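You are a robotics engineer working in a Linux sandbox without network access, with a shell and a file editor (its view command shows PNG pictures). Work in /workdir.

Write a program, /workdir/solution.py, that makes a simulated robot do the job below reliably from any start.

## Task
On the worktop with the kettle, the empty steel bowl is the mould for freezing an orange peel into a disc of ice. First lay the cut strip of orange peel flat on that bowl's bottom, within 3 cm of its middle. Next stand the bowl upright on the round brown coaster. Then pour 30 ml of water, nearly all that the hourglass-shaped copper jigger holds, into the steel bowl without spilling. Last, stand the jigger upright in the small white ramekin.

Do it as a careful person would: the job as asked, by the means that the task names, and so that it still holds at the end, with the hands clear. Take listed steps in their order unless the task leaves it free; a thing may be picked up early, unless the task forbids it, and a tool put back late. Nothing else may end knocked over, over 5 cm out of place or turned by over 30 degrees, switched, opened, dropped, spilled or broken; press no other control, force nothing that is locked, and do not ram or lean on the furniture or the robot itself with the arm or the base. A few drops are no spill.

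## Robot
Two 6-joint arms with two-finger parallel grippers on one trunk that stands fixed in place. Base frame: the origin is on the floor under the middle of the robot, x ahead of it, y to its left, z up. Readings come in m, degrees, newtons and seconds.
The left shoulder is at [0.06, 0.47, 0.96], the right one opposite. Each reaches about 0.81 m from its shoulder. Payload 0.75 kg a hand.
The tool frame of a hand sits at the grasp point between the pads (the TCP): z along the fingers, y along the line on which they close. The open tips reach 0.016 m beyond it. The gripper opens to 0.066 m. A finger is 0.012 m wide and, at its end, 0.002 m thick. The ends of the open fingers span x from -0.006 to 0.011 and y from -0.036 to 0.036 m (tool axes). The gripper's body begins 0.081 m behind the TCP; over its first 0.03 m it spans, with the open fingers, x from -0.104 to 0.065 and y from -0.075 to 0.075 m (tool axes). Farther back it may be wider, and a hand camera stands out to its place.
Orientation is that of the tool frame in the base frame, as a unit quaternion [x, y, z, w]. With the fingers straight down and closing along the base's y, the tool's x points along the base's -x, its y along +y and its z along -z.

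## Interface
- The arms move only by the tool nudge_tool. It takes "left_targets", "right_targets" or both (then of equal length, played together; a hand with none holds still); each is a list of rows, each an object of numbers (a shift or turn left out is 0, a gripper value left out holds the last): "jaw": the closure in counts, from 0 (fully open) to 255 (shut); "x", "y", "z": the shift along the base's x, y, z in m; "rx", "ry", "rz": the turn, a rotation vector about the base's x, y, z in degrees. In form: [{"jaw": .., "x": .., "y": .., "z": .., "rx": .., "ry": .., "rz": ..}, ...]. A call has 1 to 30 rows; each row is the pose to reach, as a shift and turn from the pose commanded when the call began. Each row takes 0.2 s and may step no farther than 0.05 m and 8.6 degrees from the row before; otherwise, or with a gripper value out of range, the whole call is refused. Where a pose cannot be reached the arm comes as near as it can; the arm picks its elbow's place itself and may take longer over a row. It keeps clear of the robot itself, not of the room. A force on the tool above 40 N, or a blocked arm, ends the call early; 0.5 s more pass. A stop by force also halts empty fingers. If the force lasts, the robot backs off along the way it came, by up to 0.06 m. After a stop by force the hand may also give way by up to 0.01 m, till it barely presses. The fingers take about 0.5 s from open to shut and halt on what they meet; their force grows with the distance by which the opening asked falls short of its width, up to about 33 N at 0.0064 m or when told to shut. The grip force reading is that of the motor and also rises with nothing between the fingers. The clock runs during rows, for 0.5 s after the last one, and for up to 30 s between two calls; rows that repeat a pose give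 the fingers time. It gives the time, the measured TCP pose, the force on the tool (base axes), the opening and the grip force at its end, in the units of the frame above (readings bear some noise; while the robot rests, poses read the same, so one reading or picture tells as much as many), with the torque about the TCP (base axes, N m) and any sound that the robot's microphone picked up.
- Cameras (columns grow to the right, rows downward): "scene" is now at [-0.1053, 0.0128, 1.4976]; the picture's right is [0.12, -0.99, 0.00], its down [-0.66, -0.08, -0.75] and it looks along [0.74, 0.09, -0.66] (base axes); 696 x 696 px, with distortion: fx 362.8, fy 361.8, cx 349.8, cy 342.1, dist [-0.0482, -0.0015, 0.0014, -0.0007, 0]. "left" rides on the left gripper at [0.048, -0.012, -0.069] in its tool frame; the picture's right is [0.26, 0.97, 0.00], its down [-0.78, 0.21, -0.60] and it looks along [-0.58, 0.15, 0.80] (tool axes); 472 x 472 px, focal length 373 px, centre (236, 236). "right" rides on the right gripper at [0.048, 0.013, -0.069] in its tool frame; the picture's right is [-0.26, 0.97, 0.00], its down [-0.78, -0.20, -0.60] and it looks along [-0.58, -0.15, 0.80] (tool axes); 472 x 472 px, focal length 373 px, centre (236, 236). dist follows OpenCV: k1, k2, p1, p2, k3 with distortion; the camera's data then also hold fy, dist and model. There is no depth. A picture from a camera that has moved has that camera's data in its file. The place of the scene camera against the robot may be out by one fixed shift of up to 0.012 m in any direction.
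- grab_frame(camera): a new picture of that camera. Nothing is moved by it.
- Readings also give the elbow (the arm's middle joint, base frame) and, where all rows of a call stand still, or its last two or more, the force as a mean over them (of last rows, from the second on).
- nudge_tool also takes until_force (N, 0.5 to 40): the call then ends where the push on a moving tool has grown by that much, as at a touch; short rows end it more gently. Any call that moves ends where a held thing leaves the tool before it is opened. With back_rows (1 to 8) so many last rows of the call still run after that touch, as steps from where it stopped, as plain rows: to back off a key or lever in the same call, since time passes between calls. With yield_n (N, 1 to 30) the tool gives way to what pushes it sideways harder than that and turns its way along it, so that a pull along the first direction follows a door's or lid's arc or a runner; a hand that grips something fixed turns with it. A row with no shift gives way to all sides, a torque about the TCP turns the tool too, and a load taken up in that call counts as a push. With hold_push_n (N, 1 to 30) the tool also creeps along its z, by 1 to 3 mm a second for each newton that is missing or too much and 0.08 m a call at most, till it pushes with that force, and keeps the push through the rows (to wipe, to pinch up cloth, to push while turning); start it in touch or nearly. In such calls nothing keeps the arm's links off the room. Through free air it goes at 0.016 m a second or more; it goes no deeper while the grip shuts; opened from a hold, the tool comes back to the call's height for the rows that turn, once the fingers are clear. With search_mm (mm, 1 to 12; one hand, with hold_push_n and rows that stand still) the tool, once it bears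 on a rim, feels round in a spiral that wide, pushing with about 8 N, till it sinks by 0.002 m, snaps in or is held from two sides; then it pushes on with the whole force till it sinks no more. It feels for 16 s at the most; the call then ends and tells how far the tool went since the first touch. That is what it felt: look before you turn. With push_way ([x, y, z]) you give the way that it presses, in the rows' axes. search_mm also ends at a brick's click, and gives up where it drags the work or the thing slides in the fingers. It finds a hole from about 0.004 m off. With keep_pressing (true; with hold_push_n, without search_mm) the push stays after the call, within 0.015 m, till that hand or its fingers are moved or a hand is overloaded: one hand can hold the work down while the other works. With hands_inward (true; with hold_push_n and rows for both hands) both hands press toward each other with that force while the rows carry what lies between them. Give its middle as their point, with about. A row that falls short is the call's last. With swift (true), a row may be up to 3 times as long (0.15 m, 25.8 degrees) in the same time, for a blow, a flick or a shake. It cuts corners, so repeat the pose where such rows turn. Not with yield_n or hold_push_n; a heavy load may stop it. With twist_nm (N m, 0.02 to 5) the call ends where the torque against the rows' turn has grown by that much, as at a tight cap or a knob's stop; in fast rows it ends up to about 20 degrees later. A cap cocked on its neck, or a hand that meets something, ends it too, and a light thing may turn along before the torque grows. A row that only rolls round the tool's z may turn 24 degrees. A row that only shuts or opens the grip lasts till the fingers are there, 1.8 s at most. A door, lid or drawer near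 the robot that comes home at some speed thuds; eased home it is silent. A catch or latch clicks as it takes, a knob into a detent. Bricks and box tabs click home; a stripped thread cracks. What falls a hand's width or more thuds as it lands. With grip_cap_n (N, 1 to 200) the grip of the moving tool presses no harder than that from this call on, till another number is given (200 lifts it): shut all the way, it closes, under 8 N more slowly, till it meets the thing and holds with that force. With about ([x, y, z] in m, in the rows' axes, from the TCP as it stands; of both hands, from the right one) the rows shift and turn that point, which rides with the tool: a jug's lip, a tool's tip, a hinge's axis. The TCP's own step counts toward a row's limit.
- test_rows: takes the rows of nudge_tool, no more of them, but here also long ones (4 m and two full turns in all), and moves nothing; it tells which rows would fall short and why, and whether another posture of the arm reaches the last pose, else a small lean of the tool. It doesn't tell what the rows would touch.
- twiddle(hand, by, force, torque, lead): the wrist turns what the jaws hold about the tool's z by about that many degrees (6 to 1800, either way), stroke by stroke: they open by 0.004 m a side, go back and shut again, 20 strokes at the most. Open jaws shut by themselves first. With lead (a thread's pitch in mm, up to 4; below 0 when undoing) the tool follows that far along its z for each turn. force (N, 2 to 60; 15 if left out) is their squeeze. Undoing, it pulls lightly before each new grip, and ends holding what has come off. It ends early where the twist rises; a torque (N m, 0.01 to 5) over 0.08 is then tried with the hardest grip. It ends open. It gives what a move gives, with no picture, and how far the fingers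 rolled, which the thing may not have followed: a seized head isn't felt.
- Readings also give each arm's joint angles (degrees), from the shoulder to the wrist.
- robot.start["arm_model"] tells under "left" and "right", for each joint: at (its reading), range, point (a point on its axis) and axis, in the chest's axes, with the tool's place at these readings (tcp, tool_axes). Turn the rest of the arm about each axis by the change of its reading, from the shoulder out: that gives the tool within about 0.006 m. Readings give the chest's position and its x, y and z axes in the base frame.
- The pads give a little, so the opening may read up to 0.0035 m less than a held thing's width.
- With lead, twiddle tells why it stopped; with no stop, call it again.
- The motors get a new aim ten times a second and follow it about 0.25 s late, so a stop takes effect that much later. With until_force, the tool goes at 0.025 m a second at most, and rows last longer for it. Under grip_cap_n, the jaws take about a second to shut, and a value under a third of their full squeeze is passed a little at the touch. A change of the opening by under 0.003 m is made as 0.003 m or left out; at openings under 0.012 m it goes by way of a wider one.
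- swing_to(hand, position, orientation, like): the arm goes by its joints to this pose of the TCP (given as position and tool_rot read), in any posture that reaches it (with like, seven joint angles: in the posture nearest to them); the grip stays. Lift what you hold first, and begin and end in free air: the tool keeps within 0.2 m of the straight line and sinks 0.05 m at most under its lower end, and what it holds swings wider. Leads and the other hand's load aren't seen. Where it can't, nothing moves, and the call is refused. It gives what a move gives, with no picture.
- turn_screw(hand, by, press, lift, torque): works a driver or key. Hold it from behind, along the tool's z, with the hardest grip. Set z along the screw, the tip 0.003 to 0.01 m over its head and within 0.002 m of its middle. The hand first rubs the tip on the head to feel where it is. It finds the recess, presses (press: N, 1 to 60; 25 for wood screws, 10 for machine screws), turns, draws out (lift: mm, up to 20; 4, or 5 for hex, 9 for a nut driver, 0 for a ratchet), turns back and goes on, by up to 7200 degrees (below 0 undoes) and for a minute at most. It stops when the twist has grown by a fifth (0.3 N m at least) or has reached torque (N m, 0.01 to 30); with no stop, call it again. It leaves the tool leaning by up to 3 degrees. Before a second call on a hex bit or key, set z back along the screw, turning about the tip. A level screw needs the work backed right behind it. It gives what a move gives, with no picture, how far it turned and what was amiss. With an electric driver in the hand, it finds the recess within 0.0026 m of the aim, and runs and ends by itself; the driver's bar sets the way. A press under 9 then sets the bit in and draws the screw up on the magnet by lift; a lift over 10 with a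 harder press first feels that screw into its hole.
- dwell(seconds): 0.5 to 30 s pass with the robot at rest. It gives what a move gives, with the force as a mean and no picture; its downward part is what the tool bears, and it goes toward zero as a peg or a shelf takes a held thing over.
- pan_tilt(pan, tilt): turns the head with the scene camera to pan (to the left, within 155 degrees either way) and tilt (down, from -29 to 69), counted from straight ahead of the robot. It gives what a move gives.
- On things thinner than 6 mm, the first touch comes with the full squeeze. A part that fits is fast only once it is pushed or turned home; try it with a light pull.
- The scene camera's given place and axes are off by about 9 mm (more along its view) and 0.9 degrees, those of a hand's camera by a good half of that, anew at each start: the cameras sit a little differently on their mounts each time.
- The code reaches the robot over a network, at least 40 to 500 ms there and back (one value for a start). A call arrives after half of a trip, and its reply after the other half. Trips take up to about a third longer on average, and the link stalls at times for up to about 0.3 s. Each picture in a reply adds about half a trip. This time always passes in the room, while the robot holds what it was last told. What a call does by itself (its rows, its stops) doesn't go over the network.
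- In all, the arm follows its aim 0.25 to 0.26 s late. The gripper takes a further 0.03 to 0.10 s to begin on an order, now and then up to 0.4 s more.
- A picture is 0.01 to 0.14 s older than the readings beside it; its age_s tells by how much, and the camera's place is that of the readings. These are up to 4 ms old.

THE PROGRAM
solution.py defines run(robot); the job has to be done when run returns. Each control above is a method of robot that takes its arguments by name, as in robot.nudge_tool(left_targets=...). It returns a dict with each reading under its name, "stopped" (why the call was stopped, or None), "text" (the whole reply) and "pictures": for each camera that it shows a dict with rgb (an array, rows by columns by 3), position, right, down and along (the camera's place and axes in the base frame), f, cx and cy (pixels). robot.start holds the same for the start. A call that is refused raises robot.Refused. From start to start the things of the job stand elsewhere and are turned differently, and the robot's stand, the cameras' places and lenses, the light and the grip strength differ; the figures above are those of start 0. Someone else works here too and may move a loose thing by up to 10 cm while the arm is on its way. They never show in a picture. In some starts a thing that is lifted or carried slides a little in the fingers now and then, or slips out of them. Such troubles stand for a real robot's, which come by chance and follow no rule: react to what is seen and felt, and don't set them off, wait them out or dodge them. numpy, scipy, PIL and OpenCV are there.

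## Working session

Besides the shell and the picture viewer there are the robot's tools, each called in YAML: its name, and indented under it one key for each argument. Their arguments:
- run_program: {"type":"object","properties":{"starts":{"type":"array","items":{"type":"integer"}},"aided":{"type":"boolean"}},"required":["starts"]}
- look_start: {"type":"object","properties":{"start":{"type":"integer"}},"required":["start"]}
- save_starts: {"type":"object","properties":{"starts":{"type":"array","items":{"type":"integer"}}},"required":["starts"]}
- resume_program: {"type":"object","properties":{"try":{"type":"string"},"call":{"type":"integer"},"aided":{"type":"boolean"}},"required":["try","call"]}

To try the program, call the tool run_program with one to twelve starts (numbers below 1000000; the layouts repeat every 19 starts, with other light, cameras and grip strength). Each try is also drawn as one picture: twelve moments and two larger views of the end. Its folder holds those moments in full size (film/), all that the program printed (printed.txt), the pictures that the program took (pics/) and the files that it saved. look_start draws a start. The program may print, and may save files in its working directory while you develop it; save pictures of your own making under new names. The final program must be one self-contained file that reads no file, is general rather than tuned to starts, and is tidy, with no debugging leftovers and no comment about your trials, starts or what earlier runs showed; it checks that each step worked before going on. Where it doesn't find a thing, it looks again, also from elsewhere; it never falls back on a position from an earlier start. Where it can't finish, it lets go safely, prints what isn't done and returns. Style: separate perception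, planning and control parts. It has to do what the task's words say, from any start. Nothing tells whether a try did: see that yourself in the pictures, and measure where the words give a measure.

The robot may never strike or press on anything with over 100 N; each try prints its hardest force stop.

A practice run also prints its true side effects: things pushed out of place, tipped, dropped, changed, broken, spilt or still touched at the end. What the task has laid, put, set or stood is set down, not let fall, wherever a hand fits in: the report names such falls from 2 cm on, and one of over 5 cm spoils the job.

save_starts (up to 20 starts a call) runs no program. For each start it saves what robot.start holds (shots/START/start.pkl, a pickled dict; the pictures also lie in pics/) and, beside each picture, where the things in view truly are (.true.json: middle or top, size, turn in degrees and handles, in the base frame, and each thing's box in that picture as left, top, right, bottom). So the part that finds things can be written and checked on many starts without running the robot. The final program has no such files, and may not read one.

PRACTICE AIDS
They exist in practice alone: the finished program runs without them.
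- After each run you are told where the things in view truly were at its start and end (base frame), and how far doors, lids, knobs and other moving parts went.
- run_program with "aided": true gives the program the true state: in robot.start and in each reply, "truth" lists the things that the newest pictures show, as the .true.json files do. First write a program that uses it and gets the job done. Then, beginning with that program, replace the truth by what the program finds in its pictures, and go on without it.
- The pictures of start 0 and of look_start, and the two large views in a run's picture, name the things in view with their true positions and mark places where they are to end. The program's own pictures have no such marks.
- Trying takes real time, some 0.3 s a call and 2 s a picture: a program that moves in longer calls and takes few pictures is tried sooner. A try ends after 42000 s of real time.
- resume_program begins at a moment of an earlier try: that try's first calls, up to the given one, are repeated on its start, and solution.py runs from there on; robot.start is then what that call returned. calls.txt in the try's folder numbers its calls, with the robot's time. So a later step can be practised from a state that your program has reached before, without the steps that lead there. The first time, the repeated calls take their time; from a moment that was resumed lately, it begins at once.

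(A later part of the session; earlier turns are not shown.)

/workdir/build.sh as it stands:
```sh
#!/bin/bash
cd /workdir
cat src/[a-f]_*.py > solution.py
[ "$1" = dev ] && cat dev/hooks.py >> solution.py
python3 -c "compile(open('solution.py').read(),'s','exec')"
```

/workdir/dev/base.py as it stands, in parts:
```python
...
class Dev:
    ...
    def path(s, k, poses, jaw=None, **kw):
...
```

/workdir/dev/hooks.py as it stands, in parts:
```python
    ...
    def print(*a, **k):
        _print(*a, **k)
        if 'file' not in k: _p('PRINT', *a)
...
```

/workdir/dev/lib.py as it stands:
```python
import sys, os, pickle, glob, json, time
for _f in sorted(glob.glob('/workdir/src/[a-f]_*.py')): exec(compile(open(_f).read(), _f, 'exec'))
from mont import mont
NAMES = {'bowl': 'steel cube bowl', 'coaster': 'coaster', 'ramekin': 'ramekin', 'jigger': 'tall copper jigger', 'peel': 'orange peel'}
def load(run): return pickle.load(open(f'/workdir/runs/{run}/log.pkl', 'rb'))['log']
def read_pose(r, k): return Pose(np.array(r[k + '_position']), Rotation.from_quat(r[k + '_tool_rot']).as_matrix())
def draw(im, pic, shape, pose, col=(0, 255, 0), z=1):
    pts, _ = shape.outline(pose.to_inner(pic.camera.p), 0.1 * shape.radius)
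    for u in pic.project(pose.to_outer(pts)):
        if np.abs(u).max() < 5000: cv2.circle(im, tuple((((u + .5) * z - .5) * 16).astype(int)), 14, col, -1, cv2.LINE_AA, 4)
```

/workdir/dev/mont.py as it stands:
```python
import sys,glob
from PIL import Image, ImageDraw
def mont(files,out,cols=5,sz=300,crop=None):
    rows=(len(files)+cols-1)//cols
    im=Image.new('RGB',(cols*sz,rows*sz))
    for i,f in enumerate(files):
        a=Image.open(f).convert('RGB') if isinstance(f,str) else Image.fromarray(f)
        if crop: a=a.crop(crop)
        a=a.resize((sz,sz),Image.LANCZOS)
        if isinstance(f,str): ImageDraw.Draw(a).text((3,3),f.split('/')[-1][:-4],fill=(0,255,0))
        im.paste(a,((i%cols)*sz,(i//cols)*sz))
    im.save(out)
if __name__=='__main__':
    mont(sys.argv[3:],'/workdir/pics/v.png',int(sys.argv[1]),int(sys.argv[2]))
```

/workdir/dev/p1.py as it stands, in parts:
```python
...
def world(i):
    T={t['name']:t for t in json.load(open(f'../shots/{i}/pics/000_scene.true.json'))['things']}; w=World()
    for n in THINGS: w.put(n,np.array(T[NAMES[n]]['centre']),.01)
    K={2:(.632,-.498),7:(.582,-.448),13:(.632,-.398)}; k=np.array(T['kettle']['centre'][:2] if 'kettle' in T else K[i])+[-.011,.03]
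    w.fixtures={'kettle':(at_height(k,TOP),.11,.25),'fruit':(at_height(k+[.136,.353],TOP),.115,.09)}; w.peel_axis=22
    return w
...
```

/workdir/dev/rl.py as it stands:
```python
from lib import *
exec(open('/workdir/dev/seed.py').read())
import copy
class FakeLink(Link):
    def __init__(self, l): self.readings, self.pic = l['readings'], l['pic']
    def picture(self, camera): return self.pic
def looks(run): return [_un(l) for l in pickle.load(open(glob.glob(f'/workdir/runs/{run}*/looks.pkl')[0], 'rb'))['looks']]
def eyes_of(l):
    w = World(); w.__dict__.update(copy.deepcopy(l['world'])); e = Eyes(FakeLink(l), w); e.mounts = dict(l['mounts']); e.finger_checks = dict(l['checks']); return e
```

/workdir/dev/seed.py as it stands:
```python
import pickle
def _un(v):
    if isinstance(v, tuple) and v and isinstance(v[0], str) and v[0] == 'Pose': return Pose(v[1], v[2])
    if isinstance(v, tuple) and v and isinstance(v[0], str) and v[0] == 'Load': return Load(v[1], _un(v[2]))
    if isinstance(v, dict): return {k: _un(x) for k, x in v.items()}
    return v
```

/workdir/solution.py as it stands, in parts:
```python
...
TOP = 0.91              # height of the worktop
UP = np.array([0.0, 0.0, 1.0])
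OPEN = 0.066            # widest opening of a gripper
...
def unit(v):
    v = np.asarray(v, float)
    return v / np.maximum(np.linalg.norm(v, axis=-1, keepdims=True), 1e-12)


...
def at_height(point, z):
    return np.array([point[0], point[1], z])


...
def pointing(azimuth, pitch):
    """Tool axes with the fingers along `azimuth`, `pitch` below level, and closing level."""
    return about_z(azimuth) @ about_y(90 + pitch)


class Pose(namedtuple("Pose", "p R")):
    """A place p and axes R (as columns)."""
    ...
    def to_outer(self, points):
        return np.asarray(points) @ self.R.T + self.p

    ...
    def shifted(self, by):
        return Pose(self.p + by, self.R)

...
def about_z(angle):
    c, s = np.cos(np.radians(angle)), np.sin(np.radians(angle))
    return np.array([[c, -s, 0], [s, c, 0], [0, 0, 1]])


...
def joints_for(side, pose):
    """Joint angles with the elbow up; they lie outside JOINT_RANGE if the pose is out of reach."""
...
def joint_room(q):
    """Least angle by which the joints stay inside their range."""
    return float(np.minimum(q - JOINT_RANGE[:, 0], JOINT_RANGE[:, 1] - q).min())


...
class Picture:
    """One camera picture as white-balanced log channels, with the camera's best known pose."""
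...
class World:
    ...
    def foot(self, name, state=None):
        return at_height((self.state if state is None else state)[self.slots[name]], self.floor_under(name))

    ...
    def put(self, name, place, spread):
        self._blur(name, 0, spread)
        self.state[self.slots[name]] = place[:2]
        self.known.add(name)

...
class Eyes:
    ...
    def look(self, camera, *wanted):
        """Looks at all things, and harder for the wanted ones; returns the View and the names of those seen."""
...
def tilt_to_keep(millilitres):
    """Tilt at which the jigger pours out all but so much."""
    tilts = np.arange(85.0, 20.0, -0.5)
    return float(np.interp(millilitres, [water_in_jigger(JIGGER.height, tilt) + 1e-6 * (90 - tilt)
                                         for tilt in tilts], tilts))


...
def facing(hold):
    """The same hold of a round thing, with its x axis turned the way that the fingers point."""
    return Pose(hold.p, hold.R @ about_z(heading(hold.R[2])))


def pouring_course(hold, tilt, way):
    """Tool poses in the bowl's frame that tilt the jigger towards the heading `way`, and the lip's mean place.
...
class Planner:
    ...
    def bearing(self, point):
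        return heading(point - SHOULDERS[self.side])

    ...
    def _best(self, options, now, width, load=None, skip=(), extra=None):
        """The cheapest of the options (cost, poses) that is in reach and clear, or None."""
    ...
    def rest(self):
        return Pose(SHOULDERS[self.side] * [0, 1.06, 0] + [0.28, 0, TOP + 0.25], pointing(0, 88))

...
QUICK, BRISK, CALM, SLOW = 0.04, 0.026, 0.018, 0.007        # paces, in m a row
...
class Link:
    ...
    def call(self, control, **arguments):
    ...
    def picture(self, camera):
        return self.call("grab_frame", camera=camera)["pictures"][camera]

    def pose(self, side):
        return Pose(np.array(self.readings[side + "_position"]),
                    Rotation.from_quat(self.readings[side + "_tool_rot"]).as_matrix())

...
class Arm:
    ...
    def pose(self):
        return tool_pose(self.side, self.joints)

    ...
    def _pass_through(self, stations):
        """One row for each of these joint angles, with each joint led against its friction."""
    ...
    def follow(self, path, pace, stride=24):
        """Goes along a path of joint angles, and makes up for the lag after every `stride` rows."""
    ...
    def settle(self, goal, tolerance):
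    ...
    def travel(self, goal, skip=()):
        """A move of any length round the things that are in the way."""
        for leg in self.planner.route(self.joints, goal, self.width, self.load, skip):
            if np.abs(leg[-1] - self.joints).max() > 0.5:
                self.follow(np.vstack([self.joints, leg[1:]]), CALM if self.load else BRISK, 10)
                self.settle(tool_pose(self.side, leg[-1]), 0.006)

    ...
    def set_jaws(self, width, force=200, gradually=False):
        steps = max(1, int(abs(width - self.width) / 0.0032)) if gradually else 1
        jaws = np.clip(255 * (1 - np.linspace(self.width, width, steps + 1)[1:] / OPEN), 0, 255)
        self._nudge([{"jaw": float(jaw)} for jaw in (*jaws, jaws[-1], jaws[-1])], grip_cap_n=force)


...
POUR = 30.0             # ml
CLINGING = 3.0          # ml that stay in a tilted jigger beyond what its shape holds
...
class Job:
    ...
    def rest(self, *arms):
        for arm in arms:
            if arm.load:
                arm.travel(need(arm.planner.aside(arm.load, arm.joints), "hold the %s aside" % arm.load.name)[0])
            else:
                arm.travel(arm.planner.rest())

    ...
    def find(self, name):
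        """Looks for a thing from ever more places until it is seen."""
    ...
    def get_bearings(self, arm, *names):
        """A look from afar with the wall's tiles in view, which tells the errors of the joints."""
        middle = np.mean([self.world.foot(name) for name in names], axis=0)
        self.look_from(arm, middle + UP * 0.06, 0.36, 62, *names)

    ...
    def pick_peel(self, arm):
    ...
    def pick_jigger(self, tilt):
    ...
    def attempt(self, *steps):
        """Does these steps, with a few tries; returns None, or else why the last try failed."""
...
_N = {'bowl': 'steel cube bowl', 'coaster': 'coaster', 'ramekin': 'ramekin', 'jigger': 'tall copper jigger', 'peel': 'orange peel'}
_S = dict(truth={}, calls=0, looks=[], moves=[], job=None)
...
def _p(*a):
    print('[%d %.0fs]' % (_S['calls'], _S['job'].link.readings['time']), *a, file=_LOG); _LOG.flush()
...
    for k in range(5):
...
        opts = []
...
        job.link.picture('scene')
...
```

```bash
cd /workdir && cat > dev/x6.py <<'E'
def _truth(job, name, camera='scene'):
    job.link.picture(camera); return _S['truth'][_N[name]]
def _flipped(t): return np.mean([c[2] for c in t['corners']]) < t['centre'][2] - 0.0003
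def _flip(job):
    arm = job.arms['left']; home = job.world.foot('peel')
    for k in range(5):
        job.get_bearings(arm, 'peel', 'bowl', 'coaster')
        if job.attempt(lambda: job.pick_peel(arm) if not arm.load else None): return
        opts = []
        for swing, roll, z, pitch in itertools.product(range(-90, 91, 10), (0, 180), (0.1, 0.12, 0.14), (-15, -5)):
            R = pointing(arm.planner.bearing(home) + swing, pitch) @ about_z(roll)
            opts.append((100 * z + pitch / 4, [Pose(at_height(home, TOP + z), R)]))
        plan = arm.planner._best(opts, arm.joints, 0.035, arm.load)
        _p('flip pose', plan.poses[0].p, plan.poses[0].R[:, 2], plan.poses[0].R[:, 0])
        arm.travel(arm.pose.shifted(UP * 0.12))
        load = arm.load; job.world.loads['left'] = None
        try: arm.travel(plan.poses[0])
        except Halted: arm.travel(plan.poses[0])
        job.link.picture('scene')
        arm.set_jaws(OPEN, gradually=True)
        job.world.put('peel', home, 0.03)
        job.rest(arm); job.find('peel'); t = _truth(job, 'peel'); _p('FLIP', k, t, _flipped(t))
        if _flipped(t): return
def run(robot):
    job = _S['job'] = Job(robot)
    job.attempt(job.survey)
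    _flip(job)
    job.attempt(job.lay_peel)
    _p(_truth(job, 'peel'), _truth(job, 'bowl'))
E
./build.sh dev && cat dev/x6.py >> solution.py
```

```text
(no output)
```

save_starts:
  starts: [31,50,69,88,107,126,145,164,183,202,221,240]

```text
shots/31: start.pkl, pics/000_scene.true.json, pics/000_right.true.json, pics/000_left.true.json
shots/50: start.pkl, pics/000_scene.true.json, pics/000_right.true.json, pics/000_left.true.json
shots/69: start.pkl, pics/000_scene.true.json, pics/000_right.true.json, pics/000_left.true.json
shots/88: start.pkl, pics/000_scene.true.json, pics/000_right.true.json, pics/000_left.true.json
shots/107: start.pkl, pics/000_scene.true.json, pics/000_right.true.json, pics/000_left.true.json
shots/126: start.pkl, pics/000_scene.true.json, pics/000_right.true.json, pics/000_left.true.json
shots/145: start.pkl, pics/000_scene.true.json, pics/000_right.true.json, pics/000_left.true.json
shots/164: start.pkl, pics/000_scene.true.json, pics/000_right.true.json, pics/000_left.true.json
shots/183: start.pkl, pics/000_scene.true.json, pics/000_right.true.json, pics/000_left.true.json
shots/202: start.pkl, pics/000_scene.true.json, pics/000_right.true.json, pics/000_left.true.json
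shots/221: start.pkl, pics/000_scene.true.json, pics/000_right.true.json, pics/000_left.true.json
shots/240: start.pkl, pics/000_scene.true.json, pics/000_right.true.json, pics/000_left.true.json
```

run_program:
  starts: [31,50]
  aided: true

```text
start 31: the program ran to its end; ended at 137 s after 93 calls; force stops 0; side effects: none; picture: runs/031_start31/film.png
truly, at the start (base frame, m): orange peel middle [0.38, 0.13, 0.914]; steel cube bowl middle [0.509, 0.331, 0.938], turned 123.0 degrees; coaster middle [0.45, 0.088, 0.913], turned 53.0 degrees; tall copper jigger middle [0.367, -0.17, 0.971], turned -31.0 degrees; ramekin middle [0.573, -0.107, 0.933], turned 0.0 degrees; kettle switch middle [0.549, -0.453, 0.948], turned to 0.0 degrees (shut 0.0, open 14.0); kettle lid middle [0.623, -0.371, 1.125], turned to -0.0 degrees (shut 0.0, open 82.0); kettle middle [0.632, -0.398, 1.024], turned -70.0 degrees; kettle base middle [0.621, -0.368, 0.921], turned -70.0 degrees
truly, at the end (base frame, m): orange peel middle [0.508, 0.332, 0.918]; steel cube bowl middle [0.509, 0.331, 0.938], turned 123.0 degrees; coaster middle [0.45, 0.088, 0.913], turned 53.0 degrees; tall copper jigger middle [0.367, -0.17, 0.971], turned -31.0 degrees; ramekin middle [0.573, -0.107, 0.933], turned 0.0 degrees; top sink run drawer middle [0.524, 0.155, 0.787], slid to 0.0 (shut 0.0, open 0.475); kettle switch middle [0.549, -0.453, 0.948], turned to 0.0 degrees (shut 0.0, open 14.0); kettle lid middle [0.623, -0.371, 1.125], turned to -0.0 degrees (shut 0.0, open 82.0); orange middle [0.711, 0.003, 0.953]; kettle middle [0.632, -0.398, 1.024], turned -70.0 degrees; second sink run drawer middle [0.524, 0.155, 0.641], slid to 0.0 (shut 0.0, open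 0.475); white fruit bowl middle [0.757, -0.015, 0.934], turned -90.0 degrees; kettle base middle [0.621, -0.368, 0.921], turned -70.0 degrees; orange middle [0.804, 0.001, 0.953]
truly, parts that move: kettle switch turns from 0 (shut) to 14 (open) degrees: 0 at the start, 0 to 0 on the way, 0 at the end; kettle lid turns from 0 (shut) to 82 (open) degrees: -0 at the start, -0 to -0 on the way, -0 at the end; top sink run drawer slides from 0 (shut) to 475 (open) mm: 0 at the start, 0 to 0 on the way, 0 at the end; second sink run drawer slides from 0 (shut) to 475 (open) mm: 0 at the start, 0 to 0 on the way, 0 at the end

start 50: the program ran to its end; ended at 120 s after 99 calls; force stops 0; side effects: none; picture: runs/031_start50/film.png
truly, at the start (base frame, m): orange peel middle [0.38, 0.13, 0.914]; steel cube bowl middle [0.509, 0.331, 0.938], turned 123.0 degrees; coaster middle [0.45, 0.088, 0.913], turned 53.0 degrees; tall copper jigger middle [0.367, -0.17, 0.971], turned -31.0 degrees; ramekin middle [0.573, -0.107, 0.933], turned 0.0 degrees; kettle switch middle [0.549, -0.453, 0.948], turned to 0.0 degrees (shut 0.0, open 14.0); kettle lid middle [0.623, -0.371, 1.125], turned to -0.0 degrees (shut 0.0, open 82.0); kettle middle [0.632, -0.398, 1.024], turned -70.0 degrees; kettle base middle [0.621, -0.368, 0.921], turned -70.0 degrees
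truly, at the end (base frame, m): orange peel middle [0.529, 0.336, 0.918]; steel cube bowl middle [0.509, 0.331, 0.938], turned 123.0 degrees; coaster middle [0.45, 0.088, 0.913], turned 53.0 degrees; tall copper jigger middle [0.367, -0.17, 0.971], turned -31.0 degrees; ramekin middle [0.573, -0.107, 0.933], turned 0.0 degrees; top sink run drawer middle [0.524, 0.155, 0.787], slid to 0.0 (shut 0.0, open 0.475); kettle switch middle [0.549, -0.453, 0.948], turned to 0.0 degrees (shut 0.0, open 14.0); kettle lid middle [0.623, -0.371, 1.125], turned to -0.0 degrees (shut 0.0, open 82.0); orange middle [0.711, 0.003, 0.953]; kettle middle [0.632, -0.398, 1.024], turned -70.0 degrees; second sink run drawer middle [0.524, 0.155, 0.641], slid to 0.0 (shut 0.0, open 0.475); white fruit bowl middle [0.757, -0.015, 0.934], turned -90.0 degrees; kettle base middle [0.621, -0.368, 0.921], turned -70.0 degrees; orange middle [0.804, 0.001, 0.953]
truly, parts that move: kettle switch turns from 0 (shut) to 14 (open) degrees: 0 at the start, 0 to 0 on the way, 0 at the end; kettle lid turns from 0 (shut) to 82 (open) degrees: -0 at the start, -0 to -0 on the way, -0 at the end; top sink run drawer slides from 0 (shut) to 475 (open) mm: 0 at the start, 0 to 0 on the way, 0 at the end; second sink run drawer slides from 0 (shut) to 475 (open) mm: 0 at the start, 0 to 0 on the way, 0 at the end; third sink run drawer slides from 0 (shut) to 475 (open) mm: 0 at the start, 0 to 0 on the way, 0 at the end
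```

```bash
cd /workdir; for s in 31 50; do cat runs/031_start$s/printed.txt; grep "FLIP\|flip\|jaws\|lower\|!!!\|corners" runs/031_start$s/dev.txt | cut -c1-330; done; ls runs/031_start31/pics | grep png | tr '\n' ' '
```

```text
[10 15s]    jaws (0.066,) 0.066 0.0
[14 22s]    jaws (0.066,) 0.066 0.0
[29 40s]    lower True err (-0 1 1)
[30 44s]    jaws (np.float64(0.026308245601470173), 7) 0.0324 4.8
[32 47s] !!! time: 47.3 | left_position: [0.3856, 0.1389, 0.9455] | left_tool_rot: [-0.202, 0.979, 0.029, 0.0] | left_ft_force: [5.8, -6.0, 2.2] | left_wrist_torque: [0.19, 0.24, -0.02] | left_width: 0.0252 | left_gripper_force: 1.6 | left_joint angles: [46.2, 25.0, 0.0, 76.8, -1.8, 81.1, 69.8] | left_elbow: [0.1849, 0.3392, 1.
[36 50s] flip pose [0.37939241 0.12189258 1.01      ] [0.81432075 0.51951364 0.25881905] [ 0.21819659  0.13920326 -0.96592583]
[42 65s]    jaws (0.066,) 0.066 0.1
[47 73s] FLIP 0 {'name': 'orange peel', 'centre': [0.362, 0.131, 0.914], 'corners': [[0.386, 0.145, 0.912], [0.357, 0.163, 0.912], [0.341, 0.106, 0.912], [0.362, 0.101, 0.914]], 'top_z': 0.918, 'at': 47} True
[49 76s]    jaws (0.066,) 0.066 0.1
[53 82s]    jaws (0.066,) 0.066 0.1
[67 100s]    lower True err (1 0 1)
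[68 105s]    jaws (np.float64(0.02526688957719789), 7) 0.0237 1.5
[87 128s]    lower False err (-0 -0 -0)
[88 132s]    jaws (0.066,) 0.0657 0.1
[93 135s] {'name': 'orange peel', 'centre': [0.508, 0.332, 0.918], 'corners': [[0.524, 0.306, 0.918], [0.52, 0.356, 0.916], [0.487, 0.355, 0.916], [0.504, 0.299, 0.916]], 'top_z': 0.922, 'at': 92} {'name': 'steel cube bowl', 'centre': [0.509, 0.331, 0.938], 'size': [0.164, 0.16, 0.055], 'yaw': 123.0, 'tilt': 0, 'foot_top_z': [0.
[10 13s]    jaws (0.066,) 0.0659 0.0
[14 18s]    jaws (0.066,) 0.0659 0.0
[29 34s]    lower True err (-0 -0 1)
[30 37s]    jaws (np.float64(0.026383238832842826), 7) 0.0328 4.2
[32 40s] !!! time: 39.6 | left_position: [0.3841, 0.138, 0.9457] | left_tool_rot: [-0.2, 0.979, 0.024, -0.003] | left_ft_force: [5.3, -5.1, 3.0] | left_wrist_torque: [0.24, 0.23, -0.02] | left_width: 0.0248 | left_gripper_force: 1.5 | left_joint angles: [46.2, 24.7, 0.0, 77.3, -1.1, 80.6, 69.4] | left_elbow: [0.1838, 0.3411, 1.
[36 42s] flip pose [0.38522075 0.12874918 1.01      ] [0.80433316 0.53484659 0.25881905] [ 0.21552042  0.14331171 -0.96592583]
[43 55s]    jaws (0.066,) 0.0659 0.0
[48 63s] FLIP 0 {'name': 'orange peel', 'centre': [0.464, 0.157, 0.916], 'corners': [[0.489, 0.167, 0.912], [0.463, 0.188, 0.912], [0.44, 0.135, 0.918], [0.46, 0.127, 0.919]], 'top_z': 0.921, 'at': 48} True
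[50 65s]    jaws (0.066,) 0.0659 0.1
[54 70s]    jaws (0.066,) 0.0659 0.0
[72 89s]    lower True err (0 -0 0)
[73 93s]    jaws (np.float64(0.02483395609562402), 7) 0.0248 1.1
[93 113s]    lower False err (0 1 -1)
[94 116s]    jaws (0.066,) 0.0659 0.0
[99 119s] {'name': 'orange peel', 'centre': [0.529, 0.336, 0.918], 'corners': [[0.553, 0.349, 0.916], [0.526, 0.368, 0.916], [0.507, 0.312, 0.916], [0.527, 0.306, 0.918]], 'top_z': 0.922, 'at': 98} {'name': 'steel cube bowl', 'centre': [0.509, 0.331, 0.938], 'size': [0.164, 0.16, 0.055], 'yaw': 123.0, 'tilt': 0, 'foot_top_z': [0
000_left.png 000_right.png 000_scene.png 002_scene.png 003_left.png 007_right.png 009_scene.png 010_scene.png 015_left.png 020_scene.png 021_left.png 023_left.png 037_left.png 039_left.png 043_left.png 049_scene.png 056_scene.png 057_scene.png 058_scene.png 063_left.png 068_scene.png 069_left.png 071_left.png 084_left.png 087_left.png 093_scene.png 094_left.png 095_left.png 101_scene.png 109_left.png 110_scene.png 111_scene.png 
```

```bash
cd /workdir && P=runs/031_start31/pics; python3 dev/mont.py 4 440 $P/023_left.png $P/037_left.png $P/039_left.png $P/043_left.png $P/071_left.png $P/084_left.png $P/087_left.png $P/109_left.png; python3 - <<'E'
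import pickle
for s in [31, 50, 69, 88, 107, 126, 145, 164, 183, 202, 221, 240]:
    d=pickle.load(open(f'/workdir/shots/{s}/start.pkl','rb')); print(s, d['left_position'], d['left_ft_force'], d['head pan, tilt'], round(d['pictures']['scene']['f'],2))
E
```

```text
31 [0.2538, 0.1409, 1.1715] [-0.7, 1.5, -1.0] [12.4, 40.1] 364.6
50 [0.2542, 0.1406, 1.1714] [0.0, 0.5, -0.6] [12.2, 48.8] 359.2
69 [0.2791, 0.2191, 1.1724] [-0.3, -0.3, -0.7] [11.1, 46.1] 363.1
88 [0.2808, 0.2159, 1.1724] [-0.5, 0.4, -0.4] [10.2, 41.2] 365.9
107 [0.2872, 0.208, 1.1722] [0.0, 0.5, -0.2] [10.2, 42.8] 348.0
126 [0.3068, 0.1784, 1.1715] [0.0, 1.0, -0.4] [7.2, 36.1] 371.6
145 [0.2956, 0.1961, 1.1718] [0.0, 1.0, 0.2] [7.2, 44.5] 347.5
164 [0.2965, 0.1951, 1.1718] [0.2, -0.1, 0.2] [3.8, 42.5] 356.8
183 [0.2754, 0.2235, 1.1723] [-0.6, -0.9, 0.0] [5.9, 40.4] 368.4
202 [0.2994, 0.1898, 1.1718] [-0.6, -0.1, 0.1] [10.6, 46.8] 398.1
221 [0.2544, 0.1399, 1.1715] [0.2, -0.2, -0.3] [6.5, 34.9] 337.5
240 [0.2788, 0.2196, 1.1722] [-0.2, 0.5, -1.2] [5.9, 39.0] 336.4
```

View /workdir/pics/v.png

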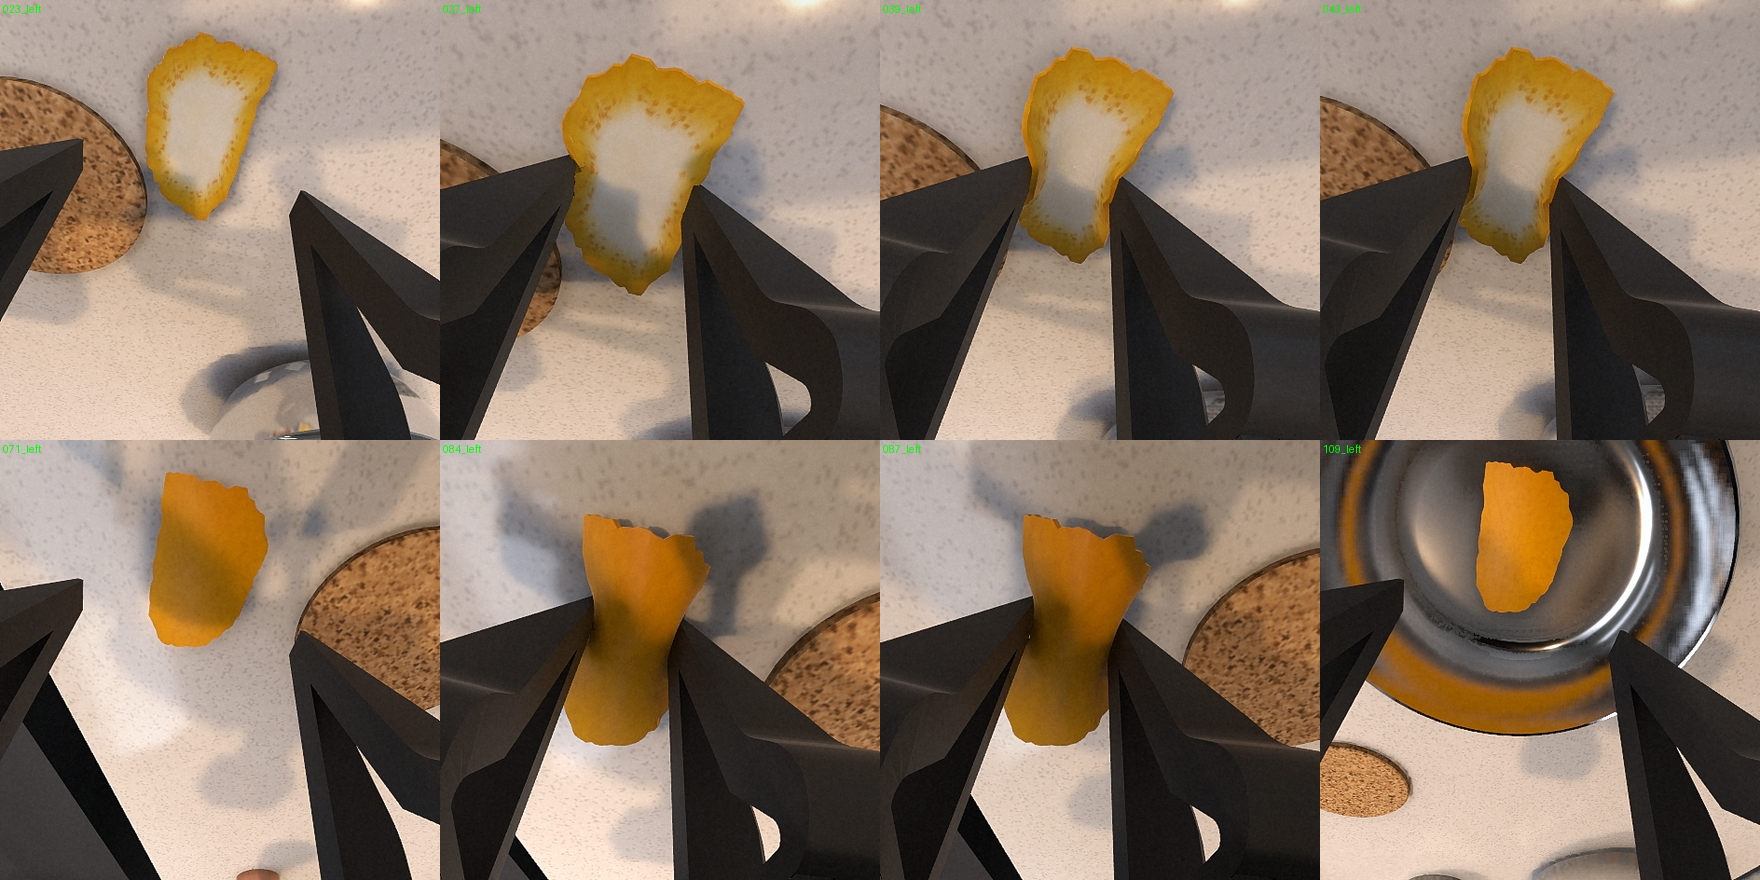

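```bash
cd /workdir && python3 - <<'E'
s=open('dev/x6.py').read()
s=s[:s.index('def run(robot)')]
s+='''
VAR = {364.6: ('flip', 0, .052, 70), 359.2: ('flip', 0, .052, 70), 363.1: ('flip', 3, .052, 70), 365.9: ('flip', 8, .052, 70),
       348.0: ('none', 0, .052, 70), 371.6: ('up', 3, .052, 70), 347.5: ('up', 8, .052, 70), 356.8: ('up', 16, .052, 70),
       368.4: ('up', 4, .016, 0), 398.1: ('up', 3, .058, 110), 337.5: ('up', 0, .052, 70), 336.4: ('up', 6, .045, 150)}
def run(robot):
    global LIP_RADIUS, LIP_ASIDE
    job = _S['job'] = Job(robot)
    f = robot.start['pictures']['scene']['f']; side, secs, radius, aside = VAR[min(VAR, key=lambda k: abs(k - f))]
    print('variant', side, secs, radius, aside)
    job.attempt(job.survey)
    if side == 'flip': _flip(job)
    if side != 'none': job.attempt(job.lay_peel)
    else: job.get_bearings(job.arms['left'], 'peel', 'bowl', 'coaster')
    job.attempt(job.stand_bowl)
    arm, left = job.arms['right'], job.arms['left']
    job.attempt(lambda: job.pick_jigger(70) if not arm.load else None)
    tilt = tilt_to_keep(max(job.water - POUR - CLINGING, 0.1))
    job.eyes.look('scene', 'bowl'); b = job.world.foot('bowl'); hold = facing(arm.load.pose)
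    mount = job.eyes.mounts['left']; R = pointing(-72, 76)
    left.travel(Pose(b + [0.0, 0, 0.02] - R @ mount.to_outer(unit([0, -0.25, 1]) * 0.3), R))
    LIP_RADIUS, LIP_ASIDE = radius, aside
    course, lip = pouring_course(hold, tilt, -60)
    poses = [Pose(b, about_z(43)) @ t for t in course]
    _p('lip', lip, 'tilt', tilt, 'room', joint_room(np.array([joints_for('right', p) for p in poses])))
    arm.travel(poses[0])
    job.eyes.look('scene', 'bowl'); poses = [p.shifted(job.world.foot('bowl') - b) for p in poses]
    def go(ps, pace, stride=24): arm.follow(np.array([arm.joints] + [joints_for('right', p) for p in ps]), pace, stride)
    go(poses[:6], CALM, 6); arm.settle(poses[5], 0.003)
    shots = []
    def snap():
        r = job.link.call('grab_frame', camera='left'); P = Picture(r['pictures']['left'])
        shots.append((r['time'], r['pictures']['left']['rgb'])); T = {t['name']: t for t in r.get('truth', [])}
        _p('snap', T.get('orange peel'), T.get('tall copper jigger', {}).get('tilt'))
    snap(); job.link.picture('scene')
    if secs == 0: go(poses[6:], QUICK)
    elif secs <= 4: go(poses[6:], 0.27 / (5 * secs - 1))
    else:
        n = 2 if secs <= 8 else 4; path = np.array([joints_for('right', p) for p in poses[5:]]); rows = int(5 * secs / n)
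        fine = np.column_stack([np.interp(np.linspace(0, 1, rows * n + 1)[1:], np.linspace(0, 1, len(path)), c) for c in path.T])
        for chunk in np.split(fine, n): arm._pass_through(chunk); snap()
    t0 = job.link.readings['time']; snap()
    for _ in range(2):
        if arm.load_tilt < tilt - 2: go(poses[-1:], SLOW)
    job.link.call('dwell', seconds=1.0); snap()
    go([p.shifted(UP * 0.04) for p in poses[-3:3:-1]], BRISK); snap()
    go([poses[0].shifted(UP * 0.025)], BRISK); snap()
    go([poses[0].shifted([-0.03, -0.14, 0.05])], BRISK); snap()
    while job.link.readings['time'] < t0 + 17: job.link.call('dwell', seconds=1.5); snap()
    job.link.picture('scene')
    pickle.dump([(t - t0, im) for t, im in shots], open('shots.pkl', 'wb'))
'''
open('dev/x7.py','w').write(s)
E
./build.sh dev && cat dev/x7.py >> solution.py && cd dev && python3 - <<'E'
from rl import *
import lib
src=open('/workdir/solution.py').read().split('# ---------------- development')[0]; G={}; exec(src,G)
l=[l for l in looks('029_start197') if l['world']['loads']['right']][0]
hold=G['facing'](G['Pose'](*l['world']['loads']['right'].pose))
for r,a in ((.052,70),(.016,0),(.058,110),(.045,150)):
    G['LIP_RADIUS'],G['LIP_ASIDE']=r,a
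    c,lip=G['pouring_course'](hold,74,-60); ps=[G['Pose'](np.array([.45,.088,.916]),G['about_z'](43))@t for t in c]
    print(r,a,lip.round(3),G['joint_room'](np.array([G['joints_for']('right',p) for p in ps])), ps[0].p.round(3), ps[-1].p.round(3))
E
```

```text
0.052 70 [-0.051 -0.009  0.111] 20.53981900328401 [0.4   0.056 1.042] [0.357 0.069 1.002]
0.016 0 [-0.008  0.014  0.116] 16.02327690818953 [0.416 0.102 1.013] [0.373 0.115 1.004]
0.058 110 [-0.037 -0.044  0.126] 19.049354770440807 [0.435 0.039 1.042] [0.391 0.053 1.005]
0.045 150 [-0.    -0.045  0.126] 10.446535880082791 [0.462 0.064 1.002] [0.419 0.078 1.016]
```

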